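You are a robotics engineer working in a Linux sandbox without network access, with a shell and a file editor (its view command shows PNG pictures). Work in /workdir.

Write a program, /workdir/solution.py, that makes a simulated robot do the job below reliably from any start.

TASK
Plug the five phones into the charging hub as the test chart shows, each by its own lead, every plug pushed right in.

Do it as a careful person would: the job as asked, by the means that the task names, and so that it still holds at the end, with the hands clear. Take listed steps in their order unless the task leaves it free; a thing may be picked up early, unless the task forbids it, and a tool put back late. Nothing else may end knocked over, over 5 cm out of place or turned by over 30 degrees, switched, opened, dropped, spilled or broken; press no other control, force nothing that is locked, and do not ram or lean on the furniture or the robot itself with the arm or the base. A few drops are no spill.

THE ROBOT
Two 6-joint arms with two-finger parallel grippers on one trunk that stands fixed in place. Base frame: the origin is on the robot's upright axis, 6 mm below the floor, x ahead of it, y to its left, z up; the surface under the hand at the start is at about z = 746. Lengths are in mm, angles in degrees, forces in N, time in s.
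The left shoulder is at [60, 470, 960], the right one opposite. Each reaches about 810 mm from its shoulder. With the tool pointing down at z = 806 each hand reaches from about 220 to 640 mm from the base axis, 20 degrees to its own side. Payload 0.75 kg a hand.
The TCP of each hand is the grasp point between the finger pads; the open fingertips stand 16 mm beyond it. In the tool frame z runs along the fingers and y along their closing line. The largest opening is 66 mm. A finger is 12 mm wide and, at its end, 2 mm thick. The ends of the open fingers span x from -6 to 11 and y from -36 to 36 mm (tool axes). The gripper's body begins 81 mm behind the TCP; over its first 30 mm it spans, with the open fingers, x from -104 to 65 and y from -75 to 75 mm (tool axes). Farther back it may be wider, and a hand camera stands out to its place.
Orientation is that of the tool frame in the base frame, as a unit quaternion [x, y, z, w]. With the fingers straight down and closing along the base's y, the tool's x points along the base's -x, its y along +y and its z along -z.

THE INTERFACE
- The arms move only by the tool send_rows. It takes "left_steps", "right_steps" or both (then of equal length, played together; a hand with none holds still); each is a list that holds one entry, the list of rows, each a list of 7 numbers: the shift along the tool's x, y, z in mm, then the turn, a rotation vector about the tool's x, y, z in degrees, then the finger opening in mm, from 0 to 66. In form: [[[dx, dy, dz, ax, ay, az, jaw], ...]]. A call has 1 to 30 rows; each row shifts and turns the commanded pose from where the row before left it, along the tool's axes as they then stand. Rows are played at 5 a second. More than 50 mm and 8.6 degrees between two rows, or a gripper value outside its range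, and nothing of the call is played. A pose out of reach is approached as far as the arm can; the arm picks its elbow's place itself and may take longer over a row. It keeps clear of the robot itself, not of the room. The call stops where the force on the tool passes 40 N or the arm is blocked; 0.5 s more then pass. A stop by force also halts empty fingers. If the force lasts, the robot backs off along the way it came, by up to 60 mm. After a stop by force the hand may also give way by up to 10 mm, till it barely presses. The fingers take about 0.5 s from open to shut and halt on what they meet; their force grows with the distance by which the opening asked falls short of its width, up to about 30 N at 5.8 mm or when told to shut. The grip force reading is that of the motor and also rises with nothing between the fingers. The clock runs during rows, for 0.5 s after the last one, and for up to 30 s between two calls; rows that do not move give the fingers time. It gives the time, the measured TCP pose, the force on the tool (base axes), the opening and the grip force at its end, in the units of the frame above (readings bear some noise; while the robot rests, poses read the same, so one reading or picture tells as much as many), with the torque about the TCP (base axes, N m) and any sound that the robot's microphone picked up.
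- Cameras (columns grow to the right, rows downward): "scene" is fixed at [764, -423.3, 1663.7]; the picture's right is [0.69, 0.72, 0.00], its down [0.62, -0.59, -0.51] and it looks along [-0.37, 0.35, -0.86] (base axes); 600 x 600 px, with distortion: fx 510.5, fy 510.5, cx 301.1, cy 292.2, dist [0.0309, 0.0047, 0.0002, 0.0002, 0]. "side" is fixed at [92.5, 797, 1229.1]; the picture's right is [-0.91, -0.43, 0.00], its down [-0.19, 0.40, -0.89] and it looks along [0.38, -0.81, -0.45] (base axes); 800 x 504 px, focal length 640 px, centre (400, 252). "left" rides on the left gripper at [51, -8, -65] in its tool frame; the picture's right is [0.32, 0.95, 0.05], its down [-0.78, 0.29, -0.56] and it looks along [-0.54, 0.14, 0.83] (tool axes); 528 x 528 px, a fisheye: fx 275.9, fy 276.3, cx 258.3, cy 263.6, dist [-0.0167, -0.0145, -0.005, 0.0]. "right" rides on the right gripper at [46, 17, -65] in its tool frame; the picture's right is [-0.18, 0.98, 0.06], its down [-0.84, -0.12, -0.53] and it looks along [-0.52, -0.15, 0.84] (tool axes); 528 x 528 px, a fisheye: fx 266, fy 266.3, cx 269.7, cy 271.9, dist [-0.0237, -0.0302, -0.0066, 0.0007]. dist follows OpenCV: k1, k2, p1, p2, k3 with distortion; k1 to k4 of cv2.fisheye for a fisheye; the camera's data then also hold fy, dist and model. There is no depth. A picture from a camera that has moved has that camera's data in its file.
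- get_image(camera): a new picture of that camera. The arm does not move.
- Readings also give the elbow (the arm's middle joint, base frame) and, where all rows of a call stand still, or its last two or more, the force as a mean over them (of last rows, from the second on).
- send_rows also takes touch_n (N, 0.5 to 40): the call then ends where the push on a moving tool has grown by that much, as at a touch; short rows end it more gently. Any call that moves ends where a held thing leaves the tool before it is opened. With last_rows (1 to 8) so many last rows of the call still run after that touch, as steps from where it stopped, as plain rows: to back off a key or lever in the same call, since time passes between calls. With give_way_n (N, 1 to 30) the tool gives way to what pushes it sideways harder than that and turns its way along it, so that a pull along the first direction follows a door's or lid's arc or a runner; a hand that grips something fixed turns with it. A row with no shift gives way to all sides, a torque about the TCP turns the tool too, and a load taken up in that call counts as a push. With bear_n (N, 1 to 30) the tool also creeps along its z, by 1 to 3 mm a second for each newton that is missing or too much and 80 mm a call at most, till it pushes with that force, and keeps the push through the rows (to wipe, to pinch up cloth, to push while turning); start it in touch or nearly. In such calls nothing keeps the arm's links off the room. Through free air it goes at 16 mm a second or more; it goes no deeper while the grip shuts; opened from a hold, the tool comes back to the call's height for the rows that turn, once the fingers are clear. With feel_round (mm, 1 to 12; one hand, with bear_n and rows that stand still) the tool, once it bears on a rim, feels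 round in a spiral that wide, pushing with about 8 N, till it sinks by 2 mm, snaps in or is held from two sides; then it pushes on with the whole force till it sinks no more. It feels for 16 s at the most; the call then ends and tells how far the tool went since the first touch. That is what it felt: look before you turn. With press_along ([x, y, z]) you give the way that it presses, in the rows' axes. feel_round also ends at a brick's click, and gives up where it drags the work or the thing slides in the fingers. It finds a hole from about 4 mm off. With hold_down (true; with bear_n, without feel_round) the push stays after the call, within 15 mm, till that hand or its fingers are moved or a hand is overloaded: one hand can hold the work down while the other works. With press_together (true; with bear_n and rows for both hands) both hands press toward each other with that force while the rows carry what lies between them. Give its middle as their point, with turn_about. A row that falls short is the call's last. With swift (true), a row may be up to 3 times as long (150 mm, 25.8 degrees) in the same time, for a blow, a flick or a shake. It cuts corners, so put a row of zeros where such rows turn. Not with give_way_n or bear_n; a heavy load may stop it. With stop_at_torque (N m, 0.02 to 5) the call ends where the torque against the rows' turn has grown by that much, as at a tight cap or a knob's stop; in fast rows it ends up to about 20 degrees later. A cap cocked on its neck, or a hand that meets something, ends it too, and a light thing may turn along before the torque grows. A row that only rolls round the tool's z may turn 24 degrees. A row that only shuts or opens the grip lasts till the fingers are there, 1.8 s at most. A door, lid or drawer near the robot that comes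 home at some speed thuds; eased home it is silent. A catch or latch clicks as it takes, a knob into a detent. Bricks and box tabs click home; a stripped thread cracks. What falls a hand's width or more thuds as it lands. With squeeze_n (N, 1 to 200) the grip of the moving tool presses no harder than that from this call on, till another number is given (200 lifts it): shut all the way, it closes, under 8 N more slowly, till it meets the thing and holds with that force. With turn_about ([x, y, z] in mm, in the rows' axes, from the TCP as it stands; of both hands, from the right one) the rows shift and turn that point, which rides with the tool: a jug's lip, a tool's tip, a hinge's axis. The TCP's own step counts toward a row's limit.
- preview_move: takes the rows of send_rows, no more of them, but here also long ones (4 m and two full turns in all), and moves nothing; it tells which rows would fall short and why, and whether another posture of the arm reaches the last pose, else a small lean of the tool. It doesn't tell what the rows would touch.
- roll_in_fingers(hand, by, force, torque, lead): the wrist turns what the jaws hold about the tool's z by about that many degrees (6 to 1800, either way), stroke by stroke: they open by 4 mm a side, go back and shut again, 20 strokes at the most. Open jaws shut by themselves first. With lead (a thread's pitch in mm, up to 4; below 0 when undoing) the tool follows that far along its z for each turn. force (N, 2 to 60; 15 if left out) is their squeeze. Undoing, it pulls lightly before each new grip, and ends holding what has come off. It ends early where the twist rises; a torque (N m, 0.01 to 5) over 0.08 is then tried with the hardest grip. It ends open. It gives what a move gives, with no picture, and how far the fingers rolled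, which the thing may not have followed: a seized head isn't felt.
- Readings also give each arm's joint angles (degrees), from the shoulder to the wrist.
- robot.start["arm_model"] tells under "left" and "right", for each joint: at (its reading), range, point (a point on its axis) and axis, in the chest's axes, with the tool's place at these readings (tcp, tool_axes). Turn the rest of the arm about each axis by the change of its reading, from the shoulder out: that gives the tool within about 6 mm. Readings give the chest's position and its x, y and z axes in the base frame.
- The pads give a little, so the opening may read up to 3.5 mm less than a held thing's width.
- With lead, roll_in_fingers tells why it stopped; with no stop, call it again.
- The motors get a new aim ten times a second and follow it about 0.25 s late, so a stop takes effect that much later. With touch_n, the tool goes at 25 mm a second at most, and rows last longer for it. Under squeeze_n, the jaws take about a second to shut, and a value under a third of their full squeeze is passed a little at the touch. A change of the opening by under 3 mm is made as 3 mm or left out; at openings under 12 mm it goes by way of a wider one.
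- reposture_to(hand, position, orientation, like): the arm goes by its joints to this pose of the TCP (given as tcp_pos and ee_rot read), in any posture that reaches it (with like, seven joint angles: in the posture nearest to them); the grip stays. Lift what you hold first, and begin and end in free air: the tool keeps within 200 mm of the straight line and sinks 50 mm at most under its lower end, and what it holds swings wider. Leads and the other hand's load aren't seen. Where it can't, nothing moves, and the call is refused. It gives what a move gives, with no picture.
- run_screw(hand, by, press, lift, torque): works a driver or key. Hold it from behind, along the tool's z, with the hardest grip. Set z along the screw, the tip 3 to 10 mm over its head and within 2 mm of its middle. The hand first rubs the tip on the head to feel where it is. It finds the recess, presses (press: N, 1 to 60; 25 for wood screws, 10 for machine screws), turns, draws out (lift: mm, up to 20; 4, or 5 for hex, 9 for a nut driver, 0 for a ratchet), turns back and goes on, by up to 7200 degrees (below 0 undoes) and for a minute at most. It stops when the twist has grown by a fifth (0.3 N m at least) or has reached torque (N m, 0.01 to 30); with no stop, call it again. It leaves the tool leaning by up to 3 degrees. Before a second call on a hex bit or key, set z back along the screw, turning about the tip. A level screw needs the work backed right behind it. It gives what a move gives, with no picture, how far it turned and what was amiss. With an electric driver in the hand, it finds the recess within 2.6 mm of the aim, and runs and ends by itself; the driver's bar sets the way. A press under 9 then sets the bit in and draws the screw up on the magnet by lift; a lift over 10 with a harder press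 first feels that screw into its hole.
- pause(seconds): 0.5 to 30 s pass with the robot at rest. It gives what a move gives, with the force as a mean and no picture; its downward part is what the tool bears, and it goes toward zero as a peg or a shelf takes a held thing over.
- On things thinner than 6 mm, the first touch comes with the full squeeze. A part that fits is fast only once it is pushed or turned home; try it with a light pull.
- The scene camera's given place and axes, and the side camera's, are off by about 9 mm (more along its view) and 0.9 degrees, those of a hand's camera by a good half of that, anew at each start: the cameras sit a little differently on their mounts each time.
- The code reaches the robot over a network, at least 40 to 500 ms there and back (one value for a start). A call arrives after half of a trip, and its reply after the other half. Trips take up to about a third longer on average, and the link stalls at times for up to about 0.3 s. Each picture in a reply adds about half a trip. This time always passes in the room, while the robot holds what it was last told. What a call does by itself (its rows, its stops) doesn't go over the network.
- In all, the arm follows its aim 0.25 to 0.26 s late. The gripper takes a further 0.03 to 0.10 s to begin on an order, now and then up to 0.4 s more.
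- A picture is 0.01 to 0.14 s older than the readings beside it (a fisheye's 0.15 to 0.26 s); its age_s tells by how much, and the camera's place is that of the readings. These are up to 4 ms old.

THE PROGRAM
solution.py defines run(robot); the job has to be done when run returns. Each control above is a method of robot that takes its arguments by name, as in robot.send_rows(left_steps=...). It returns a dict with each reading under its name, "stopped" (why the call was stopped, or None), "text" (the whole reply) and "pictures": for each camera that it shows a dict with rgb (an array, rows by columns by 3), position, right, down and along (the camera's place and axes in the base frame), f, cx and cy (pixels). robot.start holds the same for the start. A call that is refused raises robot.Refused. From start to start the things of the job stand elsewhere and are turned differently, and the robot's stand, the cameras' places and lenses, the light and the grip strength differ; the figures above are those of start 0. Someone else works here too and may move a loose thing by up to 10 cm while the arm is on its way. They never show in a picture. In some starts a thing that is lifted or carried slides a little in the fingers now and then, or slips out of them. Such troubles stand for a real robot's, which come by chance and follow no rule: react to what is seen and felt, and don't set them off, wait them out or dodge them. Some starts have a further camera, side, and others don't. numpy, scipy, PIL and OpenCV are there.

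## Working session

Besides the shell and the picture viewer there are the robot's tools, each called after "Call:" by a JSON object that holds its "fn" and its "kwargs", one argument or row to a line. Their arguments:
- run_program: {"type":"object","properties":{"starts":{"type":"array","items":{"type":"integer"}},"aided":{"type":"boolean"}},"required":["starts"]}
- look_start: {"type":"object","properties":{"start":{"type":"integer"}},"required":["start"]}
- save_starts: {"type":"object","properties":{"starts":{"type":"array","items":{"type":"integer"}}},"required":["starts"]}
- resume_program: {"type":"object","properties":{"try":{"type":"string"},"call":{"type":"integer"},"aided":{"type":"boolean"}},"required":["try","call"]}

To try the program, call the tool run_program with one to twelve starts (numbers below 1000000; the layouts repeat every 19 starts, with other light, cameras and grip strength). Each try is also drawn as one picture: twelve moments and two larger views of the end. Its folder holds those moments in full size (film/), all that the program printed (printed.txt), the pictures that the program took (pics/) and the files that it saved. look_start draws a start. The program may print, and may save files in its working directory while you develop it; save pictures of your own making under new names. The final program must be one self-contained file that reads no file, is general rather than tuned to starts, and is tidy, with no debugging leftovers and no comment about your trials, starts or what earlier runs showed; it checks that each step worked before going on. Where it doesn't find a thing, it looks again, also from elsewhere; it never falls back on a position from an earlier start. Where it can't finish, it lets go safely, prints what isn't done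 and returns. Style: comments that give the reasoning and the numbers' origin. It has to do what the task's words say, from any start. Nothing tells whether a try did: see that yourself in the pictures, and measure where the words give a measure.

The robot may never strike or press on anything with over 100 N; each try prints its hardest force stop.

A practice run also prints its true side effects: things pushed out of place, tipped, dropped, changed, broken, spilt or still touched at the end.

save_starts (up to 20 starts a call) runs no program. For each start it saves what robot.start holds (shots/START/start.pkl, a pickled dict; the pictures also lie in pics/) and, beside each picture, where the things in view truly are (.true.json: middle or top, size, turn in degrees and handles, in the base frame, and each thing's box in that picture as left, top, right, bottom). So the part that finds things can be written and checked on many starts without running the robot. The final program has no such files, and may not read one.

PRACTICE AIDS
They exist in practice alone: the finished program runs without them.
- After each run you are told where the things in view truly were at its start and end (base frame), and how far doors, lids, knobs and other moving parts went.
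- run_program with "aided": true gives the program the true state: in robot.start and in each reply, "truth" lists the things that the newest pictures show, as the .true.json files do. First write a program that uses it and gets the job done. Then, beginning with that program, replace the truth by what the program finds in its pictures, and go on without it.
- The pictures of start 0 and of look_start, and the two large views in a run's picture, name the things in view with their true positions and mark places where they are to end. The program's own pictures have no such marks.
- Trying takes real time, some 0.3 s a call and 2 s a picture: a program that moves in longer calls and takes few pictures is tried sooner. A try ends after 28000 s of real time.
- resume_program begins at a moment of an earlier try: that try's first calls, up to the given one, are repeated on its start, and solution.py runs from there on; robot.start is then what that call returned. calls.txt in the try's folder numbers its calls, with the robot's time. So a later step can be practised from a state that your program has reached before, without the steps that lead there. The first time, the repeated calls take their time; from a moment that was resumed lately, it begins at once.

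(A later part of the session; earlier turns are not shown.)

```bash
cd /workdir && for r in 10 2; do echo == $r; grep -E "=====|Trying|Stopping|fetch|ROBOT|Not plug|All five|REFUSED|Trace" runs/019_start$r/out.txt | cut -c1-220; done
```

```text
== 10
[157 338s cpu48] ===== the wide red plug
[181 382s cpu49]    ROBOT: ['heard: snap']
[185 388s cpu49] ===== the wide grey plug
[212 440s cpu50]    ROBOT: ['heard: snap']
[216 445s cpu51] ===== the wide white plug
[249 504s cpu52]    ROBOT: ['heard: snap']
[253 509s cpu52] ===== the wide blue plug
[280 559s cpu54]    ROBOT: ['stops so far: 1', 'stopped in row 4 (right hand): the arm was blocked; the commanded pose is now the measured one']
[281 560s cpu54]    ROBOT: ['stops so far: 1']
[281 560s cpu54] Trying again: the right arm was stopped (stopped in row 4 (right hand): the arm was blocked; the commanded pose is now the measured one).
[282 563s cpu54]    ROBOT: ['stops so far: 1']
[283 565s cpu54]    ROBOT: ['stops so far: 1']
[284 566s cpu54]    ROBOT: ['stops so far: 1']
[285 568s cpu54]    ROBOT: ['stops so far: 1']
[286 570s cpu54]    ROBOT: ['stops so far: 1']
[286 570s cpu54] ===== the wide blue plug
[287 574s cpu54]    ROBOT: ['stops so far: 1']
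[288 580s cpu54]    ROBOT: ['stops so far: 1']
[289 581s cpu54]    ROBOT: ['stops so far: 1']
[291 585s cpu55]    ROBOT: ['stops so far: 1']
[293 586s cpu55]    ROBOT: ['stops so far: 1']
[294 588s cpu55]    ROBOT: ['stops so far: 1']
[295 590s cpu55]    ROBOT: ['stops so far: 1']
[296 592s cpu55]    ROBOT: ['stops so far: 1']
[297 594s cpu55]    ROBOT: ['stops so far: 1']
[298 596s cpu55]    ROBOT: ['stops so far: 1']
[299 598s cpu55]    ROBOT: ['stops so far: 1']
[301 601s cpu55]    ROBOT: ['stops so far: 1']
[302 603s cpu55]    ROBOT: ['stops so far: 1']
[303 605s cpu56]    ROBOT: ['stops so far: 1']
[304 607s cpu56]    ROBOT: ['stops so far: 1']
[305 608s cpu56]    ROBOT: ['stops so far: 1']
[306 611s cpu56]    ROBOT: ['stops so far: 1']
[307 612s cpu56]    ROBOT: ['stops so far: 1']
[308 614s cpu56]    ROBOT: ['stops so far: 1']
[309 616s cpu56]    ROBOT: ['stops so far: 1']
[310 617s cpu56]    ROBOT: ['stops so far: 1']
[311 618s cpu56]    ROBOT: ['stops so far: 1']
[312 620s cpu56]    ROBOT: ['stops so far: 1']
[313 621s cpu56]    ROBOT: ['stops so far: 1']
[314 622s cpu56]    ROBOT: ['stops so far: 1']
[315 624s cpu56]    ROBOT: ['stops so far: 1']
[316 625s cpu56]    ROBOT: ['stops so far: 1']
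[317 627s cpu56]    ROBOT: ['stops so far: 1']
[318 628s cpu56]    ROBOT: ['stops so far: 1']
[319 629s cpu56]    ROBOT: ['stops so far: 2', 'stopped in row 4 (left hand): the arm was blocked; the commanded pose is now the measured one']
[320 630s cpu56]    ROBOT: ['stops so far: 2']
[320 630s cpu56] Trying again: the left arm was stopped (stopped in row 4 (left hand): the arm was blocked; the commanded pose is now the measured one).
[321 632s cpu56]    ROBOT: ['stops so far: 3, the hardest at 40 N', 'stopped in row 4 (left hand): the force on the tool passed its limit at 40 N (the readings are from after the stop); the commanded pose is now the meas
[322 632s cpu56]    ROBOT: ['stops so far: 3, the hardest at 40 N']
[323 633s cpu56]    ROBOT: ['stops so far: 3, the hardest at 40 N']
[324 635s cpu56]    ROBOT: ['stops so far: 3, the hardest at 40 N']
[325 637s cpu56]    ROBOT: ['stops so far: 3, the hardest at 40 N']
[325 637s cpu56] Trying again: the left arm was stopped (stopped in row 4 (left hand): the force on the tool passed its limit at 40 N (the readings are from after the stop); the commanded pose is now the measured one).
[325 637s cpu56] ===== the wide yellow plug
[326 641s cpu56]    ROBOT: ['stops so far: 3, the hardest at 40 N']
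[327 646s cpu56]    ROBOT: ['stops so far: 3, the hardest at 40 N']
[328 648s cpu56]    ROBOT: ['stops so far: 3, the hardest at 40 N']
[330 651s cpu56]    ROBOT: ['stops so far: 3, the hardest at 40 N']
[332 655s cpu56]    ROBOT: ['stops so far: 3, the hardest at 40 N']
[333 660s cpu56]    ROBOT: ['stops so far: 3, the hardest at 40 N']
[334 661s cpu56]    ROBOT: ['stops so far: 3, the hardest at 40 N']
[336 665s cpu56]    ROBOT: ['stops so far: 3, the hardest at 40 N']
[337 669s cpu56]    ROBOT: ['stops so far: 3, the hardest at 40 N']
[339 673s cpu56]    ROBOT: ['stops so far: 3, the hardest at 40 N']
[341 677s cpu57]    ROBOT: ['stops so far: 3, the hardest at 40 N']
[342 681s cpu57]    ROBOT: ['stops so far: 3, the hardest at 40 N']
[344 683s cpu57]    ROBOT: ['stops so far: 3, the hardest at 40 N']
[346 687s cpu57]    ROBOT: ['stops so far: 3, the hardest at 40 N']
[347 690s cpu57]    ROBOT: ['stops so far: 3, the hardest at 40 N']
[349 693s cpu57]    ROBOT: ['stops so far: 3, the hardest at 40 N']
[351 697s cpu57]    ROBOT: ['stops so far: 3, the hardest at 40 N']
[352 701s cpu57]    ROBOT: ['stops so far: 3, the hardest at 40 N']
[354 705s cpu57]    ROBOT: ['stops so far: 3, the hardest at 40 N']
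[355 709s cpu57]    ROBOT: ['stops so far: 3, the hardest at 40 N']
[357 712s cpu57]    ROBOT: ['stops so far: 3, the hardest at 40 N']
[358 717s cpu57]    ROBOT: ['stops so far: 3, the hardest at 40 N']
[360 721s cpu58]    ROBOT: ['stops so far: 3, the hardest at 40 N']
[362 724s cpu58]    ROBOT: ['stops so far: 3, the hardest at 40 N']
[363 729s cpu58]    ROBOT: ['stops so far: 3, the hardest at 40 N']
[365 733s cpu58]    ROBOT: ['stops so far: 3, the hardest at 40 N']
[366 736s cpu58]    ROBOT: ['stops so far: 3, the hardest at 40 N']
[368 740s cpu58]    ROBOT: ['stops so far: 3, the hardest at 40 N']
[369 744s cpu58]    ROBOT: ['stops so far: 3, the hardest at 40 N']
[371 748s cpu59]    ROBOT: ['stops so far: 3, the hardest at 40 N']
[372 752s cpu59]    ROBOT: ['stops so far: 3, the hardest at 40 N']
[373 752s cpu59] Trying again: the wide yellow plug was not found.
[373 752s cpu59] ===== the wide yellow plug
[374 756s cpu59]    ROBOT: ['stops so far: 3, the hardest at 40 N']
[375 762s cpu59]    ROBOT: ['stops so far: 3, the hardest at 40 N']
[377 765s cpu59]    ROBOT: ['stops so far: 3, the hardest at 40 N']
[379 769s cpu59]    ROBOT: ['stops so far: 3, the hardest at 40 N']
[380 774s cpu59]    ROBOT: ['stops so far: 3, the hardest at 40 N']
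[382 777s cpu59]    ROBOT: ['stops so far: 3, the hardest at 40 N']
[383 782s cpu59]    ROBOT: ['stops so far: 3, the hardest at 40 N']
[385 785s cpu59]    ROBOT: ['stops so far: 3, the hardest at 40 N']
[387 789s cpu60]    ROBOT: ['stops so far: 3, the hardest at 40 N']
[388 793s cpu60]    ROBOT: ['stops so far: 3, the hardest at 40 N']
[390 796s cpu60]    ROBOT: ['stops so far: 3, the hardest at 40 N']
[392 799s cpu60]    ROBOT: ['stops so far: 3, the hardest at 40 N']
[393 802s cpu60]    ROBOT: ['stops so far: 3, the hardest at 40 N']
[395 806s cpu60]    ROBOT: ['stops so far: 3, the hardest at 40 N']
[397 809s cpu60]    ROBOT: ['stops so far: 3, the hardest at 40 N']
[398 813s cpu60]    ROBOT: ['stops so far: 3, the hardest at 40 N']
[400 817s cpu60]    ROBOT: ['stops so far: 3, the hardest at 40 N']
[401 821s cpu60]    ROBOT: ['stops so far: 3, the hardest at 40 N']
[403 824s cpu60]    ROBOT: ['stops so far: 3, the hardest at 40 N']
[404 829s cpu60]    ROBOT: ['stops so far: 3, the hardest at 40 N']
[406 833s cpu61]    ROBOT: ['stops so far: 3, the hardest at 40 N']
[408 836s cpu61]    ROBOT: ['stops so far: 3, the hardest at 40 N']
[409 841s cpu61]    ROBOT: ['stops so far: 3, the hardest at 40 N']
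[411 845s cpu61]    ROBOT: ['stops so far: 3, the hardest at 40 N']
[412 849s cpu61]    ROBOT: ['stops so far: 3, the hardest at 40 N']
[414 852s cpu61]    ROBOT: ['stops so far: 3, the hardest at 40 N']
[415 856s cpu61]    ROBOT: ['stops so far: 3, the hardest at 40 N']
[417 860s cpu62]    ROBOT: ['stops so far: 3, the hardest at 40 N']
[418 864s cpu62]    ROBOT: ['stops so far: 3, the hardest at 40 N']
[419 864s cpu62] Trying again: the wide yellow plug was not found.
[419 864s cpu62] ===== the slim yellow plug
[420 869s cpu62]    ROBOT: ['stops so far: 3, the hardest at 40 N']
[422 873s cpu62]    ROBOT: ['stops so far: 3, the hardest at 40 N']
[424 878s cpu63]    ROBOT: ['stops so far: 3, the hardest at 40 N']
[426 883s cpu63]    ROBOT: ['stops so far: 3, the hardest at 40 N']
[428 885s cpu63]    ROBOT: ['stops so far: 3, the hardest at 40 N']
[429 887s cpu63]    ROBOT: ['stops so far: 3, the hardest at 40 N']
[430 888s cpu63]    ROBOT: ['stops so far: 3, the hardest at 40 N']
[431 890s cpu63]    ROBOT: ['stops so far: 3, the hardest at 40 N']
[432 892s cpu63]    ROBOT: ['stops so far: 3, the hardest at 40 N']
[433 898s cpu63]    ROBOT: ['stops so far: 3, the hardest at 40 N']
[434 901s cpu63]    ROBOT: ['stops so far: 3, the hardest at 40 N']
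[436 902s cpu64]    ROBOT: ['stops so far: 3, the hardest at 40 N']
[437 904s cpu64]    ROBOT: ['stops so far: 3, the hardest at 40 N']
[438 906s cpu64]    ROBOT: ['stops so far: 3, the hardest at 40 N']
[439 908s cpu64]    ROBOT: ['stops so far: 3, the hardest at 40 N']
[440 910s cpu64]    ROBOT: ['stops so far: 3, the hardest at 40 N']
[441 912s cpu64]    ROBOT: ['stops so far: 3, the hardest at 40 N']
[442 914s cpu64]    ROBOT: ['stops so far: 3, the hardest at 40 N']
[443 915s cpu64]    ROBOT: ['stops so far: 3, the hardest at 40 N']
[444 916s cpu64]    ROBOT: ['stops so far: 3, the hardest at 40 N']
[445 918s cpu64]    ROBOT: ['stops so far: 3, the hardest at 40 N']
[446 919s cpu64]    ROBOT: ['stops so far: 3, the hardest at 40 N']
[447 921s cpu64]    ROBOT: ['heard: snap', 'stops so far: 3, the hardest at 40 N']
[448 922s cpu64]    ROBOT: ['stops so far: 3, the hardest at 40 N']
[449 923s cpu64]    ROBOT: ['stops so far: 3, the hardest at 40 N']
[450 924s cpu64]    ROBOT: ['stops so far: 3, the hardest at 40 N']
[451 926s cpu64]    ROBOT: ['stops so far: 3, the hardest at 40 N']
[452 928s cpu64]    ROBOT: ['stops so far: 3, the hardest at 40 N']
[452 928s cpu64] ===== the slim blue plug
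[453 932s cpu64]    ROBOT: ['stops so far: 3, the hardest at 40 N']
[454 936s cpu64]    ROBOT: ['stops so far: 3, the hardest at 40 N']
[456 940s cpu64]    ROBOT: ['stops so far: 3, the hardest at 40 N']
[458 943s cpu65]    ROBOT: ['stops so far: 3, the hardest at 40 N']
[460 946s cpu65]    ROBOT: ['stops so far: 3, the hardest at 40 N']
[462 948s cpu65]    ROBOT: ['stops so far: 3, the hardest at 40 N']
[463 950s cpu65]    ROBOT: ['stops so far: 3, the hardest at 40 N']
[464 952s cpu65]    ROBOT: ['stops so far: 3, the hardest at 40 N']
[465 954s cpu65]    ROBOT: ['stops so far: 3, the hardest at 40 N']
[466 956s cpu65]    ROBOT: ['stops so far: 3, the hardest at 40 N']
[467 957s cpu65]    ROBOT: ['stops so far: 3, the hardest at 40 N']
[468 961s cpu65]    ROBOT: ['stops so far: 3, the hardest at 40 N']
[470 963s cpu65]    ROBOT: ['stops so far: 3, the hardest at 40 N']
[471 966s cpu65]    ROBOT: ['stops so far: 3, the hardest at 40 N']
[472 968s cpu66]    ROBOT: ['stops so far: 3, the hardest at 40 N']
[473 970s cpu66]    ROBOT: ['stops so far: 3, the hardest at 40 N']
[474 971s cpu66]    ROBOT: ['stops so far: 3, the hardest at 40 N']
[475 973s cpu66]    ROBOT: ['stops so far: 3, the hardest at 40 N']
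[476 974s cpu66]    ROBOT: ['stops so far: 3, the hardest at 40 N']
[477 975s cpu66]    ROBOT: ['stops so far: 3, the hardest at 40 N']
[478 977s cpu66]    ROBOT: ['stops so far: 3, the hardest at 40 N']
[479 978s cpu66]    ROBOT: ['stops so far: 3, the hardest at 40 N']
[480 980s cpu66]    ROBOT: ['stops so far: 3, the hardest at 40 N']
[481 981s cpu66]    ROBOT: ['heard: snap', 'stops so far: 3, the hardest at 40 N']
[482 982s cpu66]    ROBOT: ['stops so far: 3, the hardest at 40 N']
[483 984s cpu66]    ROBOT: ['stops so far: 3, the hardest at 40 N']
[484 985s cpu66]    ROBOT: ['stops so far: 3, the hardest at 40 N']
[485 986s cpu66]    ROBOT: ['stops so far: 3, the hardest at 40 N']
[486 988s cpu66]    ROBOT: ['stops so far: 3, the hardest at 40 N']
[486 988s cpu66] ===== the slim white plug
[487 992s cpu66]    ROBOT: ['stops so far: 3, the hardest at 40 N']
[488 997s cpu66]    ROBOT: ['stops so far: 3, the hardest at 40 N']
[489 998s cpu66]    ROBOT: ['stops so far: 3, the hardest at 40 N']
[491 1003s cpu66]    ROBOT: ['stops so far: 3, the hardest at 40 N']
[493 1007s cpu67]    ROBOT: ['stops so far: 3, the hardest at 40 N']
[495 1010s cpu67]    ROBOT: ['stops so far: 3, the hardest at 40 N']
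[497 1012s cpu67]    ROBOT: ['stops so far: 3, the hardest at 40 N']
[498 1014s cpu67]    ROBOT: ['stops so far: 3, the hardest at 40 N']
[499 1016s cpu67]    ROBOT: ['stops so far: 3, the hardest at 40 N']
[500 1018s cpu67]    ROBOT: ['stops so far: 3, the hardest at 40 N']
[501 1021s cpu67]    ROBOT: ['stops so far: 3, the hardest at 40 N']
[502 1021s cpu68] Trying again: the slim white plug has shifted in the fingers.
[503 1025s cpu68]    ROBOT: ['stops so far: 3, the hardest at 40 N']
[504 1027s cpu68]    ROBOT: ['stops so far: 3, the hardest at 40 N']
[505 1028s cpu68]    ROBOT: ['stops so far: 3, the hardest at 40 N']
[506 1029s cpu68]    ROBOT: ['stops so far: 3, the hardest at 40 N']
[507 1031s cpu68]    ROBOT: ['stops so far: 3, the hardest at 40 N']
[507 1031s cpu68] ===== the slim white plug
[508 1034s cpu68]    ROBOT: ['stops so far: 3, the hardest at 40 N']
[509 1035s cpu68]    ROBOT: ['stops so far: 3, the hardest at 40 N']
[511 1039s cpu69]    ROBOT: ['stops so far: 3, the hardest at 40 N']
[513 1041s cpu69]    ROBOT: ['stops so far: 3, the hardest at 40 N']
[514 1043s cpu69]    ROBOT: ['stops so far: 3, the hardest at 40 N']
[515 1044s cpu69]    ROBOT: ['stops so far: 3, the hardest at 40 N']
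[516 1045s cpu69]    ROBOT: ['stops so far: 3, the hardest at 40 N']
[517 1047s cpu69]    ROBOT: ['stops so far: 3, the hardest at 40 N']
[518 1049s cpu69]    ROBOT: ['stops so far: 3, the hardest at 40 N']
[519 1052s cpu69]    ROBOT: ['stops so far: 3, the hardest at 40 N']
[521 1055s cpu69]    ROBOT: ['stops so far: 3, the hardest at 40 N']
[522 1057s cpu69]    ROBOT: ['stops so far: 3, the hardest at 40 N']
[523 1059s cpu69]    ROBOT: ['stops so far: 3, the hardest at 40 N']
[524 1061s cpu69]    ROBOT: ['stops so far: 3, the hardest at 40 N']
[525 1062s cpu69]    ROBOT: ['stops so far: 3, the hardest at 40 N']
[526 1063s cpu69]    ROBOT: ['stops so far: 3, the hardest at 40 N']
[527 1065s cpu69]    ROBOT: ['stops so far: 3, the hardest at 40 N']
[528 1066s cpu69]    ROBOT: ['stops so far: 3, the hardest at 40 N']
[529 1068s cpu69]    ROBOT: ['stops so far: 3, the hardest at 40 N']
[530 1069s cpu69]    ROBOT: ['stops so far: 3, the hardest at 40 N']
[531 1070s cpu69]    ROBOT: ['stops so far: 3, the hardest at 40 N']
[532 1072s cpu69]    ROBOT: ['stops so far: 3, the hardest at 40 N']
[533 1073s cpu69]    ROBOT: ['stops so far: 3, the hardest at 40 N']
[534 1074s cpu69]    ROBOT: ['stops so far: 3, the hardest at 40 N']
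[535 1076s cpu69]    ROBOT: ['stops so far: 3, the hardest at 40 N']
[536 1077s cpu69]    ROBOT: ['stops so far: 3, the hardest at 40 N']
[537 1079s cpu69]    ROBOT: ['stops so far: 3, the hardest at 40 N']
[538 1080s cpu69]    ROBOT: ['heard: snap', 'stops so far: 3, the hardest at 40 N']
[539 1081s cpu69]    ROBOT: ['stops so far: 3, the hardest at 40 N']
[540 1082s cpu69]    ROBOT: ['stops so far: 3, the hardest at 40 N']
< truncated lines 229-1127 >
...: ['stops so far: 4, the hardest at 43 N']
[776 1554s cpu91]    ROBOT: ['stops so far: 4, the hardest at 43 N']
[777 1558s cpu91]    ROBOT: ['stops so far: 4, the hardest at 43 N']
[779 1561s cpu91]    ROBOT: ['stops so far: 4, the hardest at 43 N']
[781 1564s cpu92]    ROBOT: ['stops so far: 4, the hardest at 43 N']
[782 1568s cpu92]    ROBOT: ['stops so far: 4, the hardest at 43 N']
[784 1571s cpu92]    ROBOT: ['stops so far: 4, the hardest at 43 N']
[786 1574s cpu92]    ROBOT: ['stops so far: 4, the hardest at 43 N']
[787 1578s cpu92]    ROBOT: ['stops so far: 4, the hardest at 43 N']
[789 1581s cpu92]    ROBOT: ['stops so far: 4, the hardest at 43 N']
[790 1585s cpu92]    ROBOT: ['stops so far: 4, the hardest at 43 N']
[792 1588s cpu92]    ROBOT: ['stops so far: 4, the hardest at 43 N']
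[793 1593s cpu92]    ROBOT: ['stops so far: 4, the hardest at 43 N']
[795 1597s cpu92]    ROBOT: ['stops so far: 4, the hardest at 43 N']
[796 1601s cpu92]    ROBOT: ['stops so far: 4, the hardest at 43 N']
[798 1605s cpu92]    ROBOT: ['stops so far: 4, the hardest at 43 N']
[800 1608s cpu93]    ROBOT: ['stops so far: 4, the hardest at 43 N']
[802 1611s cpu93]    ROBOT: ['stops so far: 4, the hardest at 43 N']
[804 1614s cpu93]    ROBOT: ['stops so far: 4, the hardest at 43 N']
[805 1614s cpu93] Trying again: the slim blue plug was not found.
[805 1614s cpu93] ===== the slim blue plug
[806 1617s cpu93]    ROBOT: ['stops so far: 4, the hardest at 43 N']
[807 1622s cpu93]    ROBOT: ['stops so far: 4, the hardest at 43 N']
[809 1626s cpu93]    ROBOT: ['stops so far: 4, the hardest at 43 N']
[811 1629s cpu93]    ROBOT: ['stops so far: 4, the hardest at 43 N']
[813 1632s cpu93]    ROBOT: ['stops so far: 4, the hardest at 43 N']
[815 1635s cpu93]    ROBOT: ['stops so far: 4, the hardest at 43 N']
[817 1638s cpu94]    ROBOT: ['stops so far: 4, the hardest at 43 N']
[818 1644s cpu94]    ROBOT: ['stops so far: 4, the hardest at 43 N']
[820 1648s cpu94]    ROBOT: ['stops so far: 4, the hardest at 43 N']
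[821 1652s cpu94]    ROBOT: ['stops so far: 4, the hardest at 43 N']
[823 1655s cpu94]    ROBOT: ['stops so far: 4, the hardest at 43 N']
[825 1658s cpu94]    ROBOT: ['stops so far: 4, the hardest at 43 N']
[826 1662s cpu94]    ROBOT: ['stops so far: 4, the hardest at 43 N']
[828 1665s cpu94]    ROBOT: ['stops so far: 4, the hardest at 43 N']
[830 1668s cpu94]    ROBOT: ['stops so far: 4, the hardest at 43 N']
[831 1672s cpu94]    ROBOT: ['stops so far: 4, the hardest at 43 N']
[833 1675s cpu94]    ROBOT: ['stops so far: 4, the hardest at 43 N']
[834 1679s cpu94]    ROBOT: ['stops so far: 4, the hardest at 43 N']
[836 1682s cpu94]    ROBOT: ['stops so far: 4, the hardest at 43 N']
[837 1687s cpu95]    ROBOT: ['stops so far: 4, the hardest at 43 N']
[839 1690s cpu95]    ROBOT: ['stops so far: 4, the hardest at 43 N']
[840 1695s cpu95]    ROBOT: ['stops so far: 4, the hardest at 43 N']
[842 1699s cpu95]    ROBOT: ['stops so far: 4, the hardest at 43 N']
[844 1702s cpu95]    ROBOT: ['stops so far: 4, the hardest at 43 N']
[846 1705s cpu95]    ROBOT: ['stops so far: 4, the hardest at 43 N']
[848 1708s cpu95]    ROBOT: ['stops so far: 4, the hardest at 43 N']
[849 1708s cpu95] Trying again: the slim blue plug was not found.
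[849 1708s cpu95] ===== the wide red plug
[850 1713s cpu95]    ROBOT: ['stops so far: 4, the hardest at 43 N']
[852 1716s cpu96]    ROBOT: ['stops so far: 4, the hardest at 43 N']
[854 1719s cpu96]    ROBOT: ['stops so far: 4, the hardest at 43 N']
[856 1723s cpu96]    ROBOT: ['stops so far: 4, the hardest at 43 N']
[858 1725s cpu96]    ROBOT: ['stops so far: 4, the hardest at 43 N']
[859 1726s cpu96]    ROBOT: ['stops so far: 4, the hardest at 43 N']
[860 1728s cpu96]    ROBOT: ['stops so far: 4, the hardest at 43 N']
[861 1730s cpu96]    ROBOT: ['stops so far: 4, the hardest at 43 N']
[862 1732s cpu96]    ROBOT: ['stops so far: 4, the hardest at 43 N']
[863 1733s cpu96]    ROBOT: ['stops so far: 4, the hardest at 43 N']
[863 1733s cpu96] Trying again: the wide red plug was not gripped cleanly.
[864 1735s cpu96]    ROBOT: ['stops so far: 4, the hardest at 43 N']
[864 1735s cpu96] ===== the wide red plug
[865 1738s cpu96]    ROBOT: ['stops so far: 4, the hardest at 43 N']
[866 1739s cpu96]    ROBOT: ['stops so far: 4, the hardest at 43 N']
[868 1742s cpu97]    ROBOT: ['stops so far: 4, the hardest at 43 N']
[870 1745s cpu97]    ROBOT: ['stops so far: 4, the hardest at 43 N']
[872 1748s cpu97]    ROBOT: ['stops so far: 4, the hardest at 43 N']
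[874 1752s cpu98]    ROBOT: ['stops so far: 4, the hardest at 43 N']
[876 1755s cpu98]    ROBOT: ['stops so far: 4, the hardest at 43 N']
[877 1760s cpu98]    ROBOT: ['stops so far: 4, the hardest at 43 N']
[879 1764s cpu98]    ROBOT: ['stops so far: 4, the hardest at 43 N']
[880 1768s cpu98]    ROBOT: ['stops so far: 4, the hardest at 43 N']
[882 1770s cpu98]    ROBOT: ['stops so far: 4, the hardest at 43 N']
[884 1774s cpu98]    ROBOT: ['stops so far: 4, the hardest at 43 N']
[886 1778s cpu98]    ROBOT: ['stops so far: 4, the hardest at 43 N']
[887 1782s cpu98]    ROBOT: ['stops so far: 4, the hardest at 43 N']
[889 1785s cpu98]    ROBOT: ['stops so far: 4, the hardest at 43 N']
[891 1788s cpu99]    ROBOT: ['stops so far: 4, the hardest at 43 N']
[892 1792s cpu99]    ROBOT: ['stops so far: 4, the hardest at 43 N']
[894 1795s cpu99]    ROBOT: ['stops so far: 4, the hardest at 43 N']
[896 1799s cpu99]    ROBOT: ['stops so far: 4, the hardest at 43 N']
[897 1803s cpu99]    ROBOT: ['stops so far: 4, the hardest at 43 N']
[899 1806s cpu99]    ROBOT: ['stops so far: 4, the hardest at 43 N']
[901 1809s cpu99]    ROBOT: ['stops so far: 4, the hardest at 43 N']
[903 1811s cpu99]    ROBOT: ['stops so far: 4, the hardest at 43 N']
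[904 1815s cpu99]    ROBOT: ['stops so far: 4, the hardest at 43 N']
[906 1818s cpu99]    ROBOT: ['stops so far: 4, the hardest at 43 N']
[907 1822s cpu99]    ROBOT: ['stops so far: 4, the hardest at 43 N']
[909 1825s cpu100]    ROBOT: ['stops so far: 4, the hardest at 43 N']
[910 1825s cpu100] Trying again: the wide red plug was not found.
[910 1825s cpu100] ===== the wide yellow plug
[911 1830s cpu100]    ROBOT: ['stops so far: 4, the hardest at 43 N']
[913 1835s cpu100]    ROBOT: ['stops so far: 4, the hardest at 43 N']
[915 1838s cpu101]    ROBOT: ['stops so far: 4, the hardest at 43 N']
[916 1844s cpu101]    ROBOT: ['stops so far: 4, the hardest at 43 N']
[918 1849s cpu102]    ROBOT: ['stops so far: 4, the hardest at 43 N']
[919 1855s cpu102]    ROBOT: ['stops so far: 4, the hardest at 43 N']
[921 1860s cpu103]    ROBOT: ['stops so far: 4, the hardest at 43 N']
[923 1863s cpu103]    ROBOT: ['stops so far: 4, the hardest at 43 N']
[924 1867s cpu103]    ROBOT: ['stops so far: 4, the hardest at 43 N']
[926 1871s cpu104]    ROBOT: ['stops so far: 4, the hardest at 43 N']
[927 1875s cpu104]    ROBOT: ['stops so far: 4, the hardest at 43 N']
[929 1879s cpu104]    ROBOT: ['stops so far: 4, the hardest at 43 N']
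[930 1883s cpu104]    ROBOT: ['stops so far: 4, the hardest at 43 N']
[932 1886s cpu104]    ROBOT: ['stops so far: 4, the hardest at 43 N']
[933 1891s cpu104]    ROBOT: ['stops so far: 4, the hardest at 43 N']
[935 1894s cpu105]    ROBOT: ['stops so far: 4, the hardest at 43 N']
[937 1897s cpu105]    ROBOT: ['stops so far: 4, the hardest at 43 N']
[938 1901s cpu105]    ROBOT: ['stops so far: 4, the hardest at 43 N']
[940 1904s cpu105]    ROBOT: ['stops so far: 4, the hardest at 43 N']
[942 1906s cpu105]    ROBOT: ['stops so far: 4, the hardest at 43 N']
[943 1911s cpu105]    ROBOT: ['stops so far: 4, the hardest at 43 N']
[945 1914s cpu105]    ROBOT: ['stops so far: 4, the hardest at 43 N']
[946 1919s cpu105]    ROBOT: ['stops so far: 4, the hardest at 43 N']
[948 1923s cpu105]    ROBOT: ['stops so far: 4, the hardest at 43 N']
[949 1927s cpu105]    ROBOT: ['stops so far: 4, the hardest at 43 N']
[951 1930s cpu105]    ROBOT: ['stops so far: 4, the hardest at 43 N']
[952 1934s cpu105]    ROBOT: ['stops so far: 4, the hardest at 43 N']
[954 1936s cpu106]    ROBOT: ['stops so far: 4, the hardest at 43 N']
[955 1941s cpu106]    ROBOT: ['stops so far: 4, the hardest at 43 N']
[957 1945s cpu106]    ROBOT: ['stops so far: 4, the hardest at 43 N']
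[958 1949s cpu106]    ROBOT: ['stops so far: 4, the hardest at 43 N']
[960 1952s cpu106]    ROBOT: ['stops so far: 4, the hardest at 43 N']
[961 1952s cpu107] Trying again: the wide yellow plug was not found.
[961 1952s cpu107] ===== the wide yellow plug
[962 1956s cpu107]    ROBOT: ['stops so far: 4, the hardest at 43 N']
[963 1962s cpu107]    ROBOT: ['stops so far: 4, the hardest at 43 N']
[965 1967s cpu108]    ROBOT: ['stops so far: 4, the hardest at 43 N']
[967 1970s cpu108]    ROBOT: ['stops so far: 4, the hardest at 43 N']
[968 1976s cpu108]    ROBOT: ['stops so far: 4, the hardest at 43 N']
[970 1980s cpu109]    ROBOT: ['stops so far: 4, the hardest at 43 N']
[971 1986s cpu109]    ROBOT: ['stops so far: 4, the hardest at 43 N']
[973 1991s cpu110]    ROBOT: ['stops so far: 4, the hardest at 43 N']
[975 1994s cpu110]    ROBOT: ['stops so far: 4, the hardest at 43 N']
[976 1998s cpu110]    ROBOT: ['stops so far: 4, the hardest at 43 N']
[978 2003s cpu111]    ROBOT: ['stops so far: 4, the hardest at 43 N']
[979 2007s cpu111]    ROBOT: ['stops so far: 4, the hardest at 43 N']
[981 2010s cpu111]    ROBOT: ['stops so far: 4, the hardest at 43 N']
[982 2014s cpu111]    ROBOT: ['stops so far: 4, the hardest at 43 N']
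[984 2018s cpu112]    ROBOT: ['stops so far: 4, the hardest at 43 N']
[985 2022s cpu112]    ROBOT: ['stops so far: 4, the hardest at 43 N']
[987 2026s cpu112]    ROBOT: ['stops so far: 4, the hardest at 43 N']
[989 2028s cpu112]    ROBOT: ['stops so far: 4, the hardest at 43 N']
[990 2032s cpu112]    ROBOT: ['stops so far: 4, the hardest at 43 N']
[992 2035s cpu112]    ROBOT: ['stops so far: 4, the hardest at 43 N']
[994 2038s cpu112]    ROBOT: ['stops so far: 4, the hardest at 43 N']
[995 2042s cpu112]    ROBOT: ['stops so far: 4, the hardest at 43 N']
[997 2046s cpu112]    ROBOT: ['stops so far: 4, the hardest at 43 N']
[998 2050s cpu112]    ROBOT: ['stops so far: 4, the hardest at 43 N']
[1000 2054s cpu113]    ROBOT: ['stops so far: 4, the hardest at 43 N']
[1001 2058s cpu113]    ROBOT: ['stops so far: 4, the hardest at 43 N']
[1003 2062s cpu113]    ROBOT: ['stops so far: 4, the hardest at 43 N']
[1004 2065s cpu113]    ROBOT: ['stops so far: 4, the hardest at 43 N']
[1006 2068s cpu113]    ROBOT: ['stops so far: 4, the hardest at 43 N']
[1007 2072s cpu113]    ROBOT: ['stops so far: 4, the hardest at 43 N']
[1009 2076s cpu113]    ROBOT: ['stops so far: 4, the hardest at 43 N']
[1010 2080s cpu113]    ROBOT: ['stops so far: 4, the hardest at 43 N']
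[1012 2083s cpu113]    ROBOT: ['stops so far: 4, the hardest at 43 N']
[1013 2083s cpu114] Trying again: the wide yellow plug was not found.
[1013 2083s cpu114] ===== the slim blue plug
[1014 2088s cpu114]    ROBOT: ['stops so far: 4, the hardest at 43 N']
[1015 2093s cpu114]    ROBOT: ['stops so far: 4, the hardest at 43 N']
[1017 2096s cpu114]    ROBOT: ['stops so far: 4, the hardest at 43 N']
[1019 2099s cpu115]    ROBOT: ['stops so far: 4, the hardest at 43 N']
[1021 2102s cpu115]    ROBOT: ['stops so far: 4, the hardest at 43 N']
[1023 2105s cpu115]    ROBOT: ['stops so far: 4, the hardest at 43 N']
[1025 2109s cpu115]    ROBOT: ['stops so far: 4, the hardest at 43 N']
[1026 2114s cpu115]    ROBOT: ['stops so far: 4, the hardest at 43 N']
[1028 2118s cpu115]    ROBOT: ['stops so far: 4, the hardest at 43 N']
[1029 2122s cpu115]    ROBOT: ['stops so far: 4, the hardest at 43 N']
[1031 2126s cpu115]    ROBOT: ['stops so far: 4, the hardest at 43 N']
[1033 2128s cpu115]    ROBOT: ['stops so far: 4, the hardest at 43 N']
[1034 2132s cpu115]    ROBOT: ['stops so far: 4, the hardest at 43 N']
[1036 2135s cpu115]    ROBOT: ['stops so far: 4, the hardest at 43 N']
[1038 2138s cpu116]    ROBOT: ['stops so far: 4, the hardest at 43 N']
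[1039 2142s cpu116]    ROBOT: ['stops so far: 4, the hardest at 43 N']
[1041 2146s cpu116]    ROBOT: ['stops so far: 4, the hardest at 43 N']
[1042 2150s cpu116]    ROBOT: ['stops so far: 4, the hardest at 43 N']
[1044 2153s cpu116]    ROBOT: ['stops so far: 4, the hardest at 43 N']
[1045 2158s cpu116]    ROBOT: ['stops so far: 4, the hardest at 43 N']
[1047 2161s cpu116]    ROBOT: ['stops so far: 4, the hardest at 43 N']
[1048 2166s cpu116]    ROBOT: ['stops so far: 4, the hardest at 43 N']
[1050 2170s cpu116]    ROBOT: ['stops so far: 4, the hardest at 43 N']
[1052 2172s cpu116]    ROBOT: ['stops so far: 4, the hardest at 43 N']
[1054 2176s cpu116]    ROBOT: ['stops so far: 4, the hardest at 43 N']
[1056 2178s cpu116]    ROBOT: ['stops so far: 4, the hardest at 43 N']
[1057 2178s cpu117] Trying again: the slim blue plug was not found.
[1057 2178s cpu117] ===== the slim blue plug
[1058 2182s cpu117]    ROBOT: ['stops so far: 4, the hardest at 43 N']
[1059 2187s cpu117]    ROBOT: ['stops so far: 4, the hardest at 43 N']
[1061 2190s cpu117]    ROBOT: ['stops so far: 4, the hardest at 43 N']
[1063 2193s cpu117]    ROBOT: ['stops so far: 4, the hardest at 43 N']
[1065 2196s cpu117]    ROBOT: ['stops so far: 4, the hardest at 43 N']
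[1067 2199s cpu117]    ROBOT: ['stops so far: 4, the hardest at 43 N']
[1069 2203s cpu117]    ROBOT: ['stops so far: 4, the hardest at 43 N']
[1070 2208s cpu117]    ROBOT: ['stops so far: 4, the hardest at 43 N']
[1072 2212s cpu117]    ROBOT: ['stops so far: 4, the hardest at 43 N']
[1073 2216s cpu117]    ROBOT: ['stops so far: 4, the hardest at 43 N']
[1075 2220s cpu117]    ROBOT: ['stops so far: 4, the hardest at 43 N']
[1077 2222s cpu118]    ROBOT: ['stops so far: 4, the hardest at 43 N']
[1078 2226s cpu118]    ROBOT: ['stops so far: 4, the hardest at 43 N']
[1080 2229s cpu118]    ROBOT: ['stops so far: 4, the hardest at 43 N']
[1082 2232s cpu118]    ROBOT: ['stops so far: 4, the hardest at 43 N']
[1083 2236s cpu118]    ROBOT: ['stops so far: 4, the hardest at 43 N']
[1085 2240s cpu118]    ROBOT: ['stops so far: 4, the hardest at 43 N']
[1086 2244s cpu118]    ROBOT: ['stops so far: 4, the hardest at 43 N']
[1088 2247s cpu118]    ROBOT: ['stops so far: 4, the hardest at 43 N']
[1089 2251s cpu118]    ROBOT: ['stops so far: 4, the hardest at 43 N']
[1091 2255s cpu118]    ROBOT: ['stops so far: 4, the hardest at 43 N']
[1092 2259s cpu118]    ROBOT: ['stops so far: 4, the hardest at 43 N']
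[1094 2263s cpu118]    ROBOT: ['stops so far: 4, the hardest at 43 N']
[1096 2266s cpu118]    ROBOT: ['stops so far: 4, the hardest at 43 N']
[1098 2269s cpu119]    ROBOT: ['stops so far: 4, the hardest at 43 N']
[1100 2272s cpu119]    ROBOT: ['stops so far: 4, the hardest at 43 N']
[1101 2272s cpu119] Trying again: the slim blue plug was not found.
[1102 2275s cpu119]    ROBOT: ['stops so far: 4, the hardest at 43 N']
[1102 2275s cpu119] Not plugged in: the wide red plug, the slim blue plug, the wide yellow plug.
```

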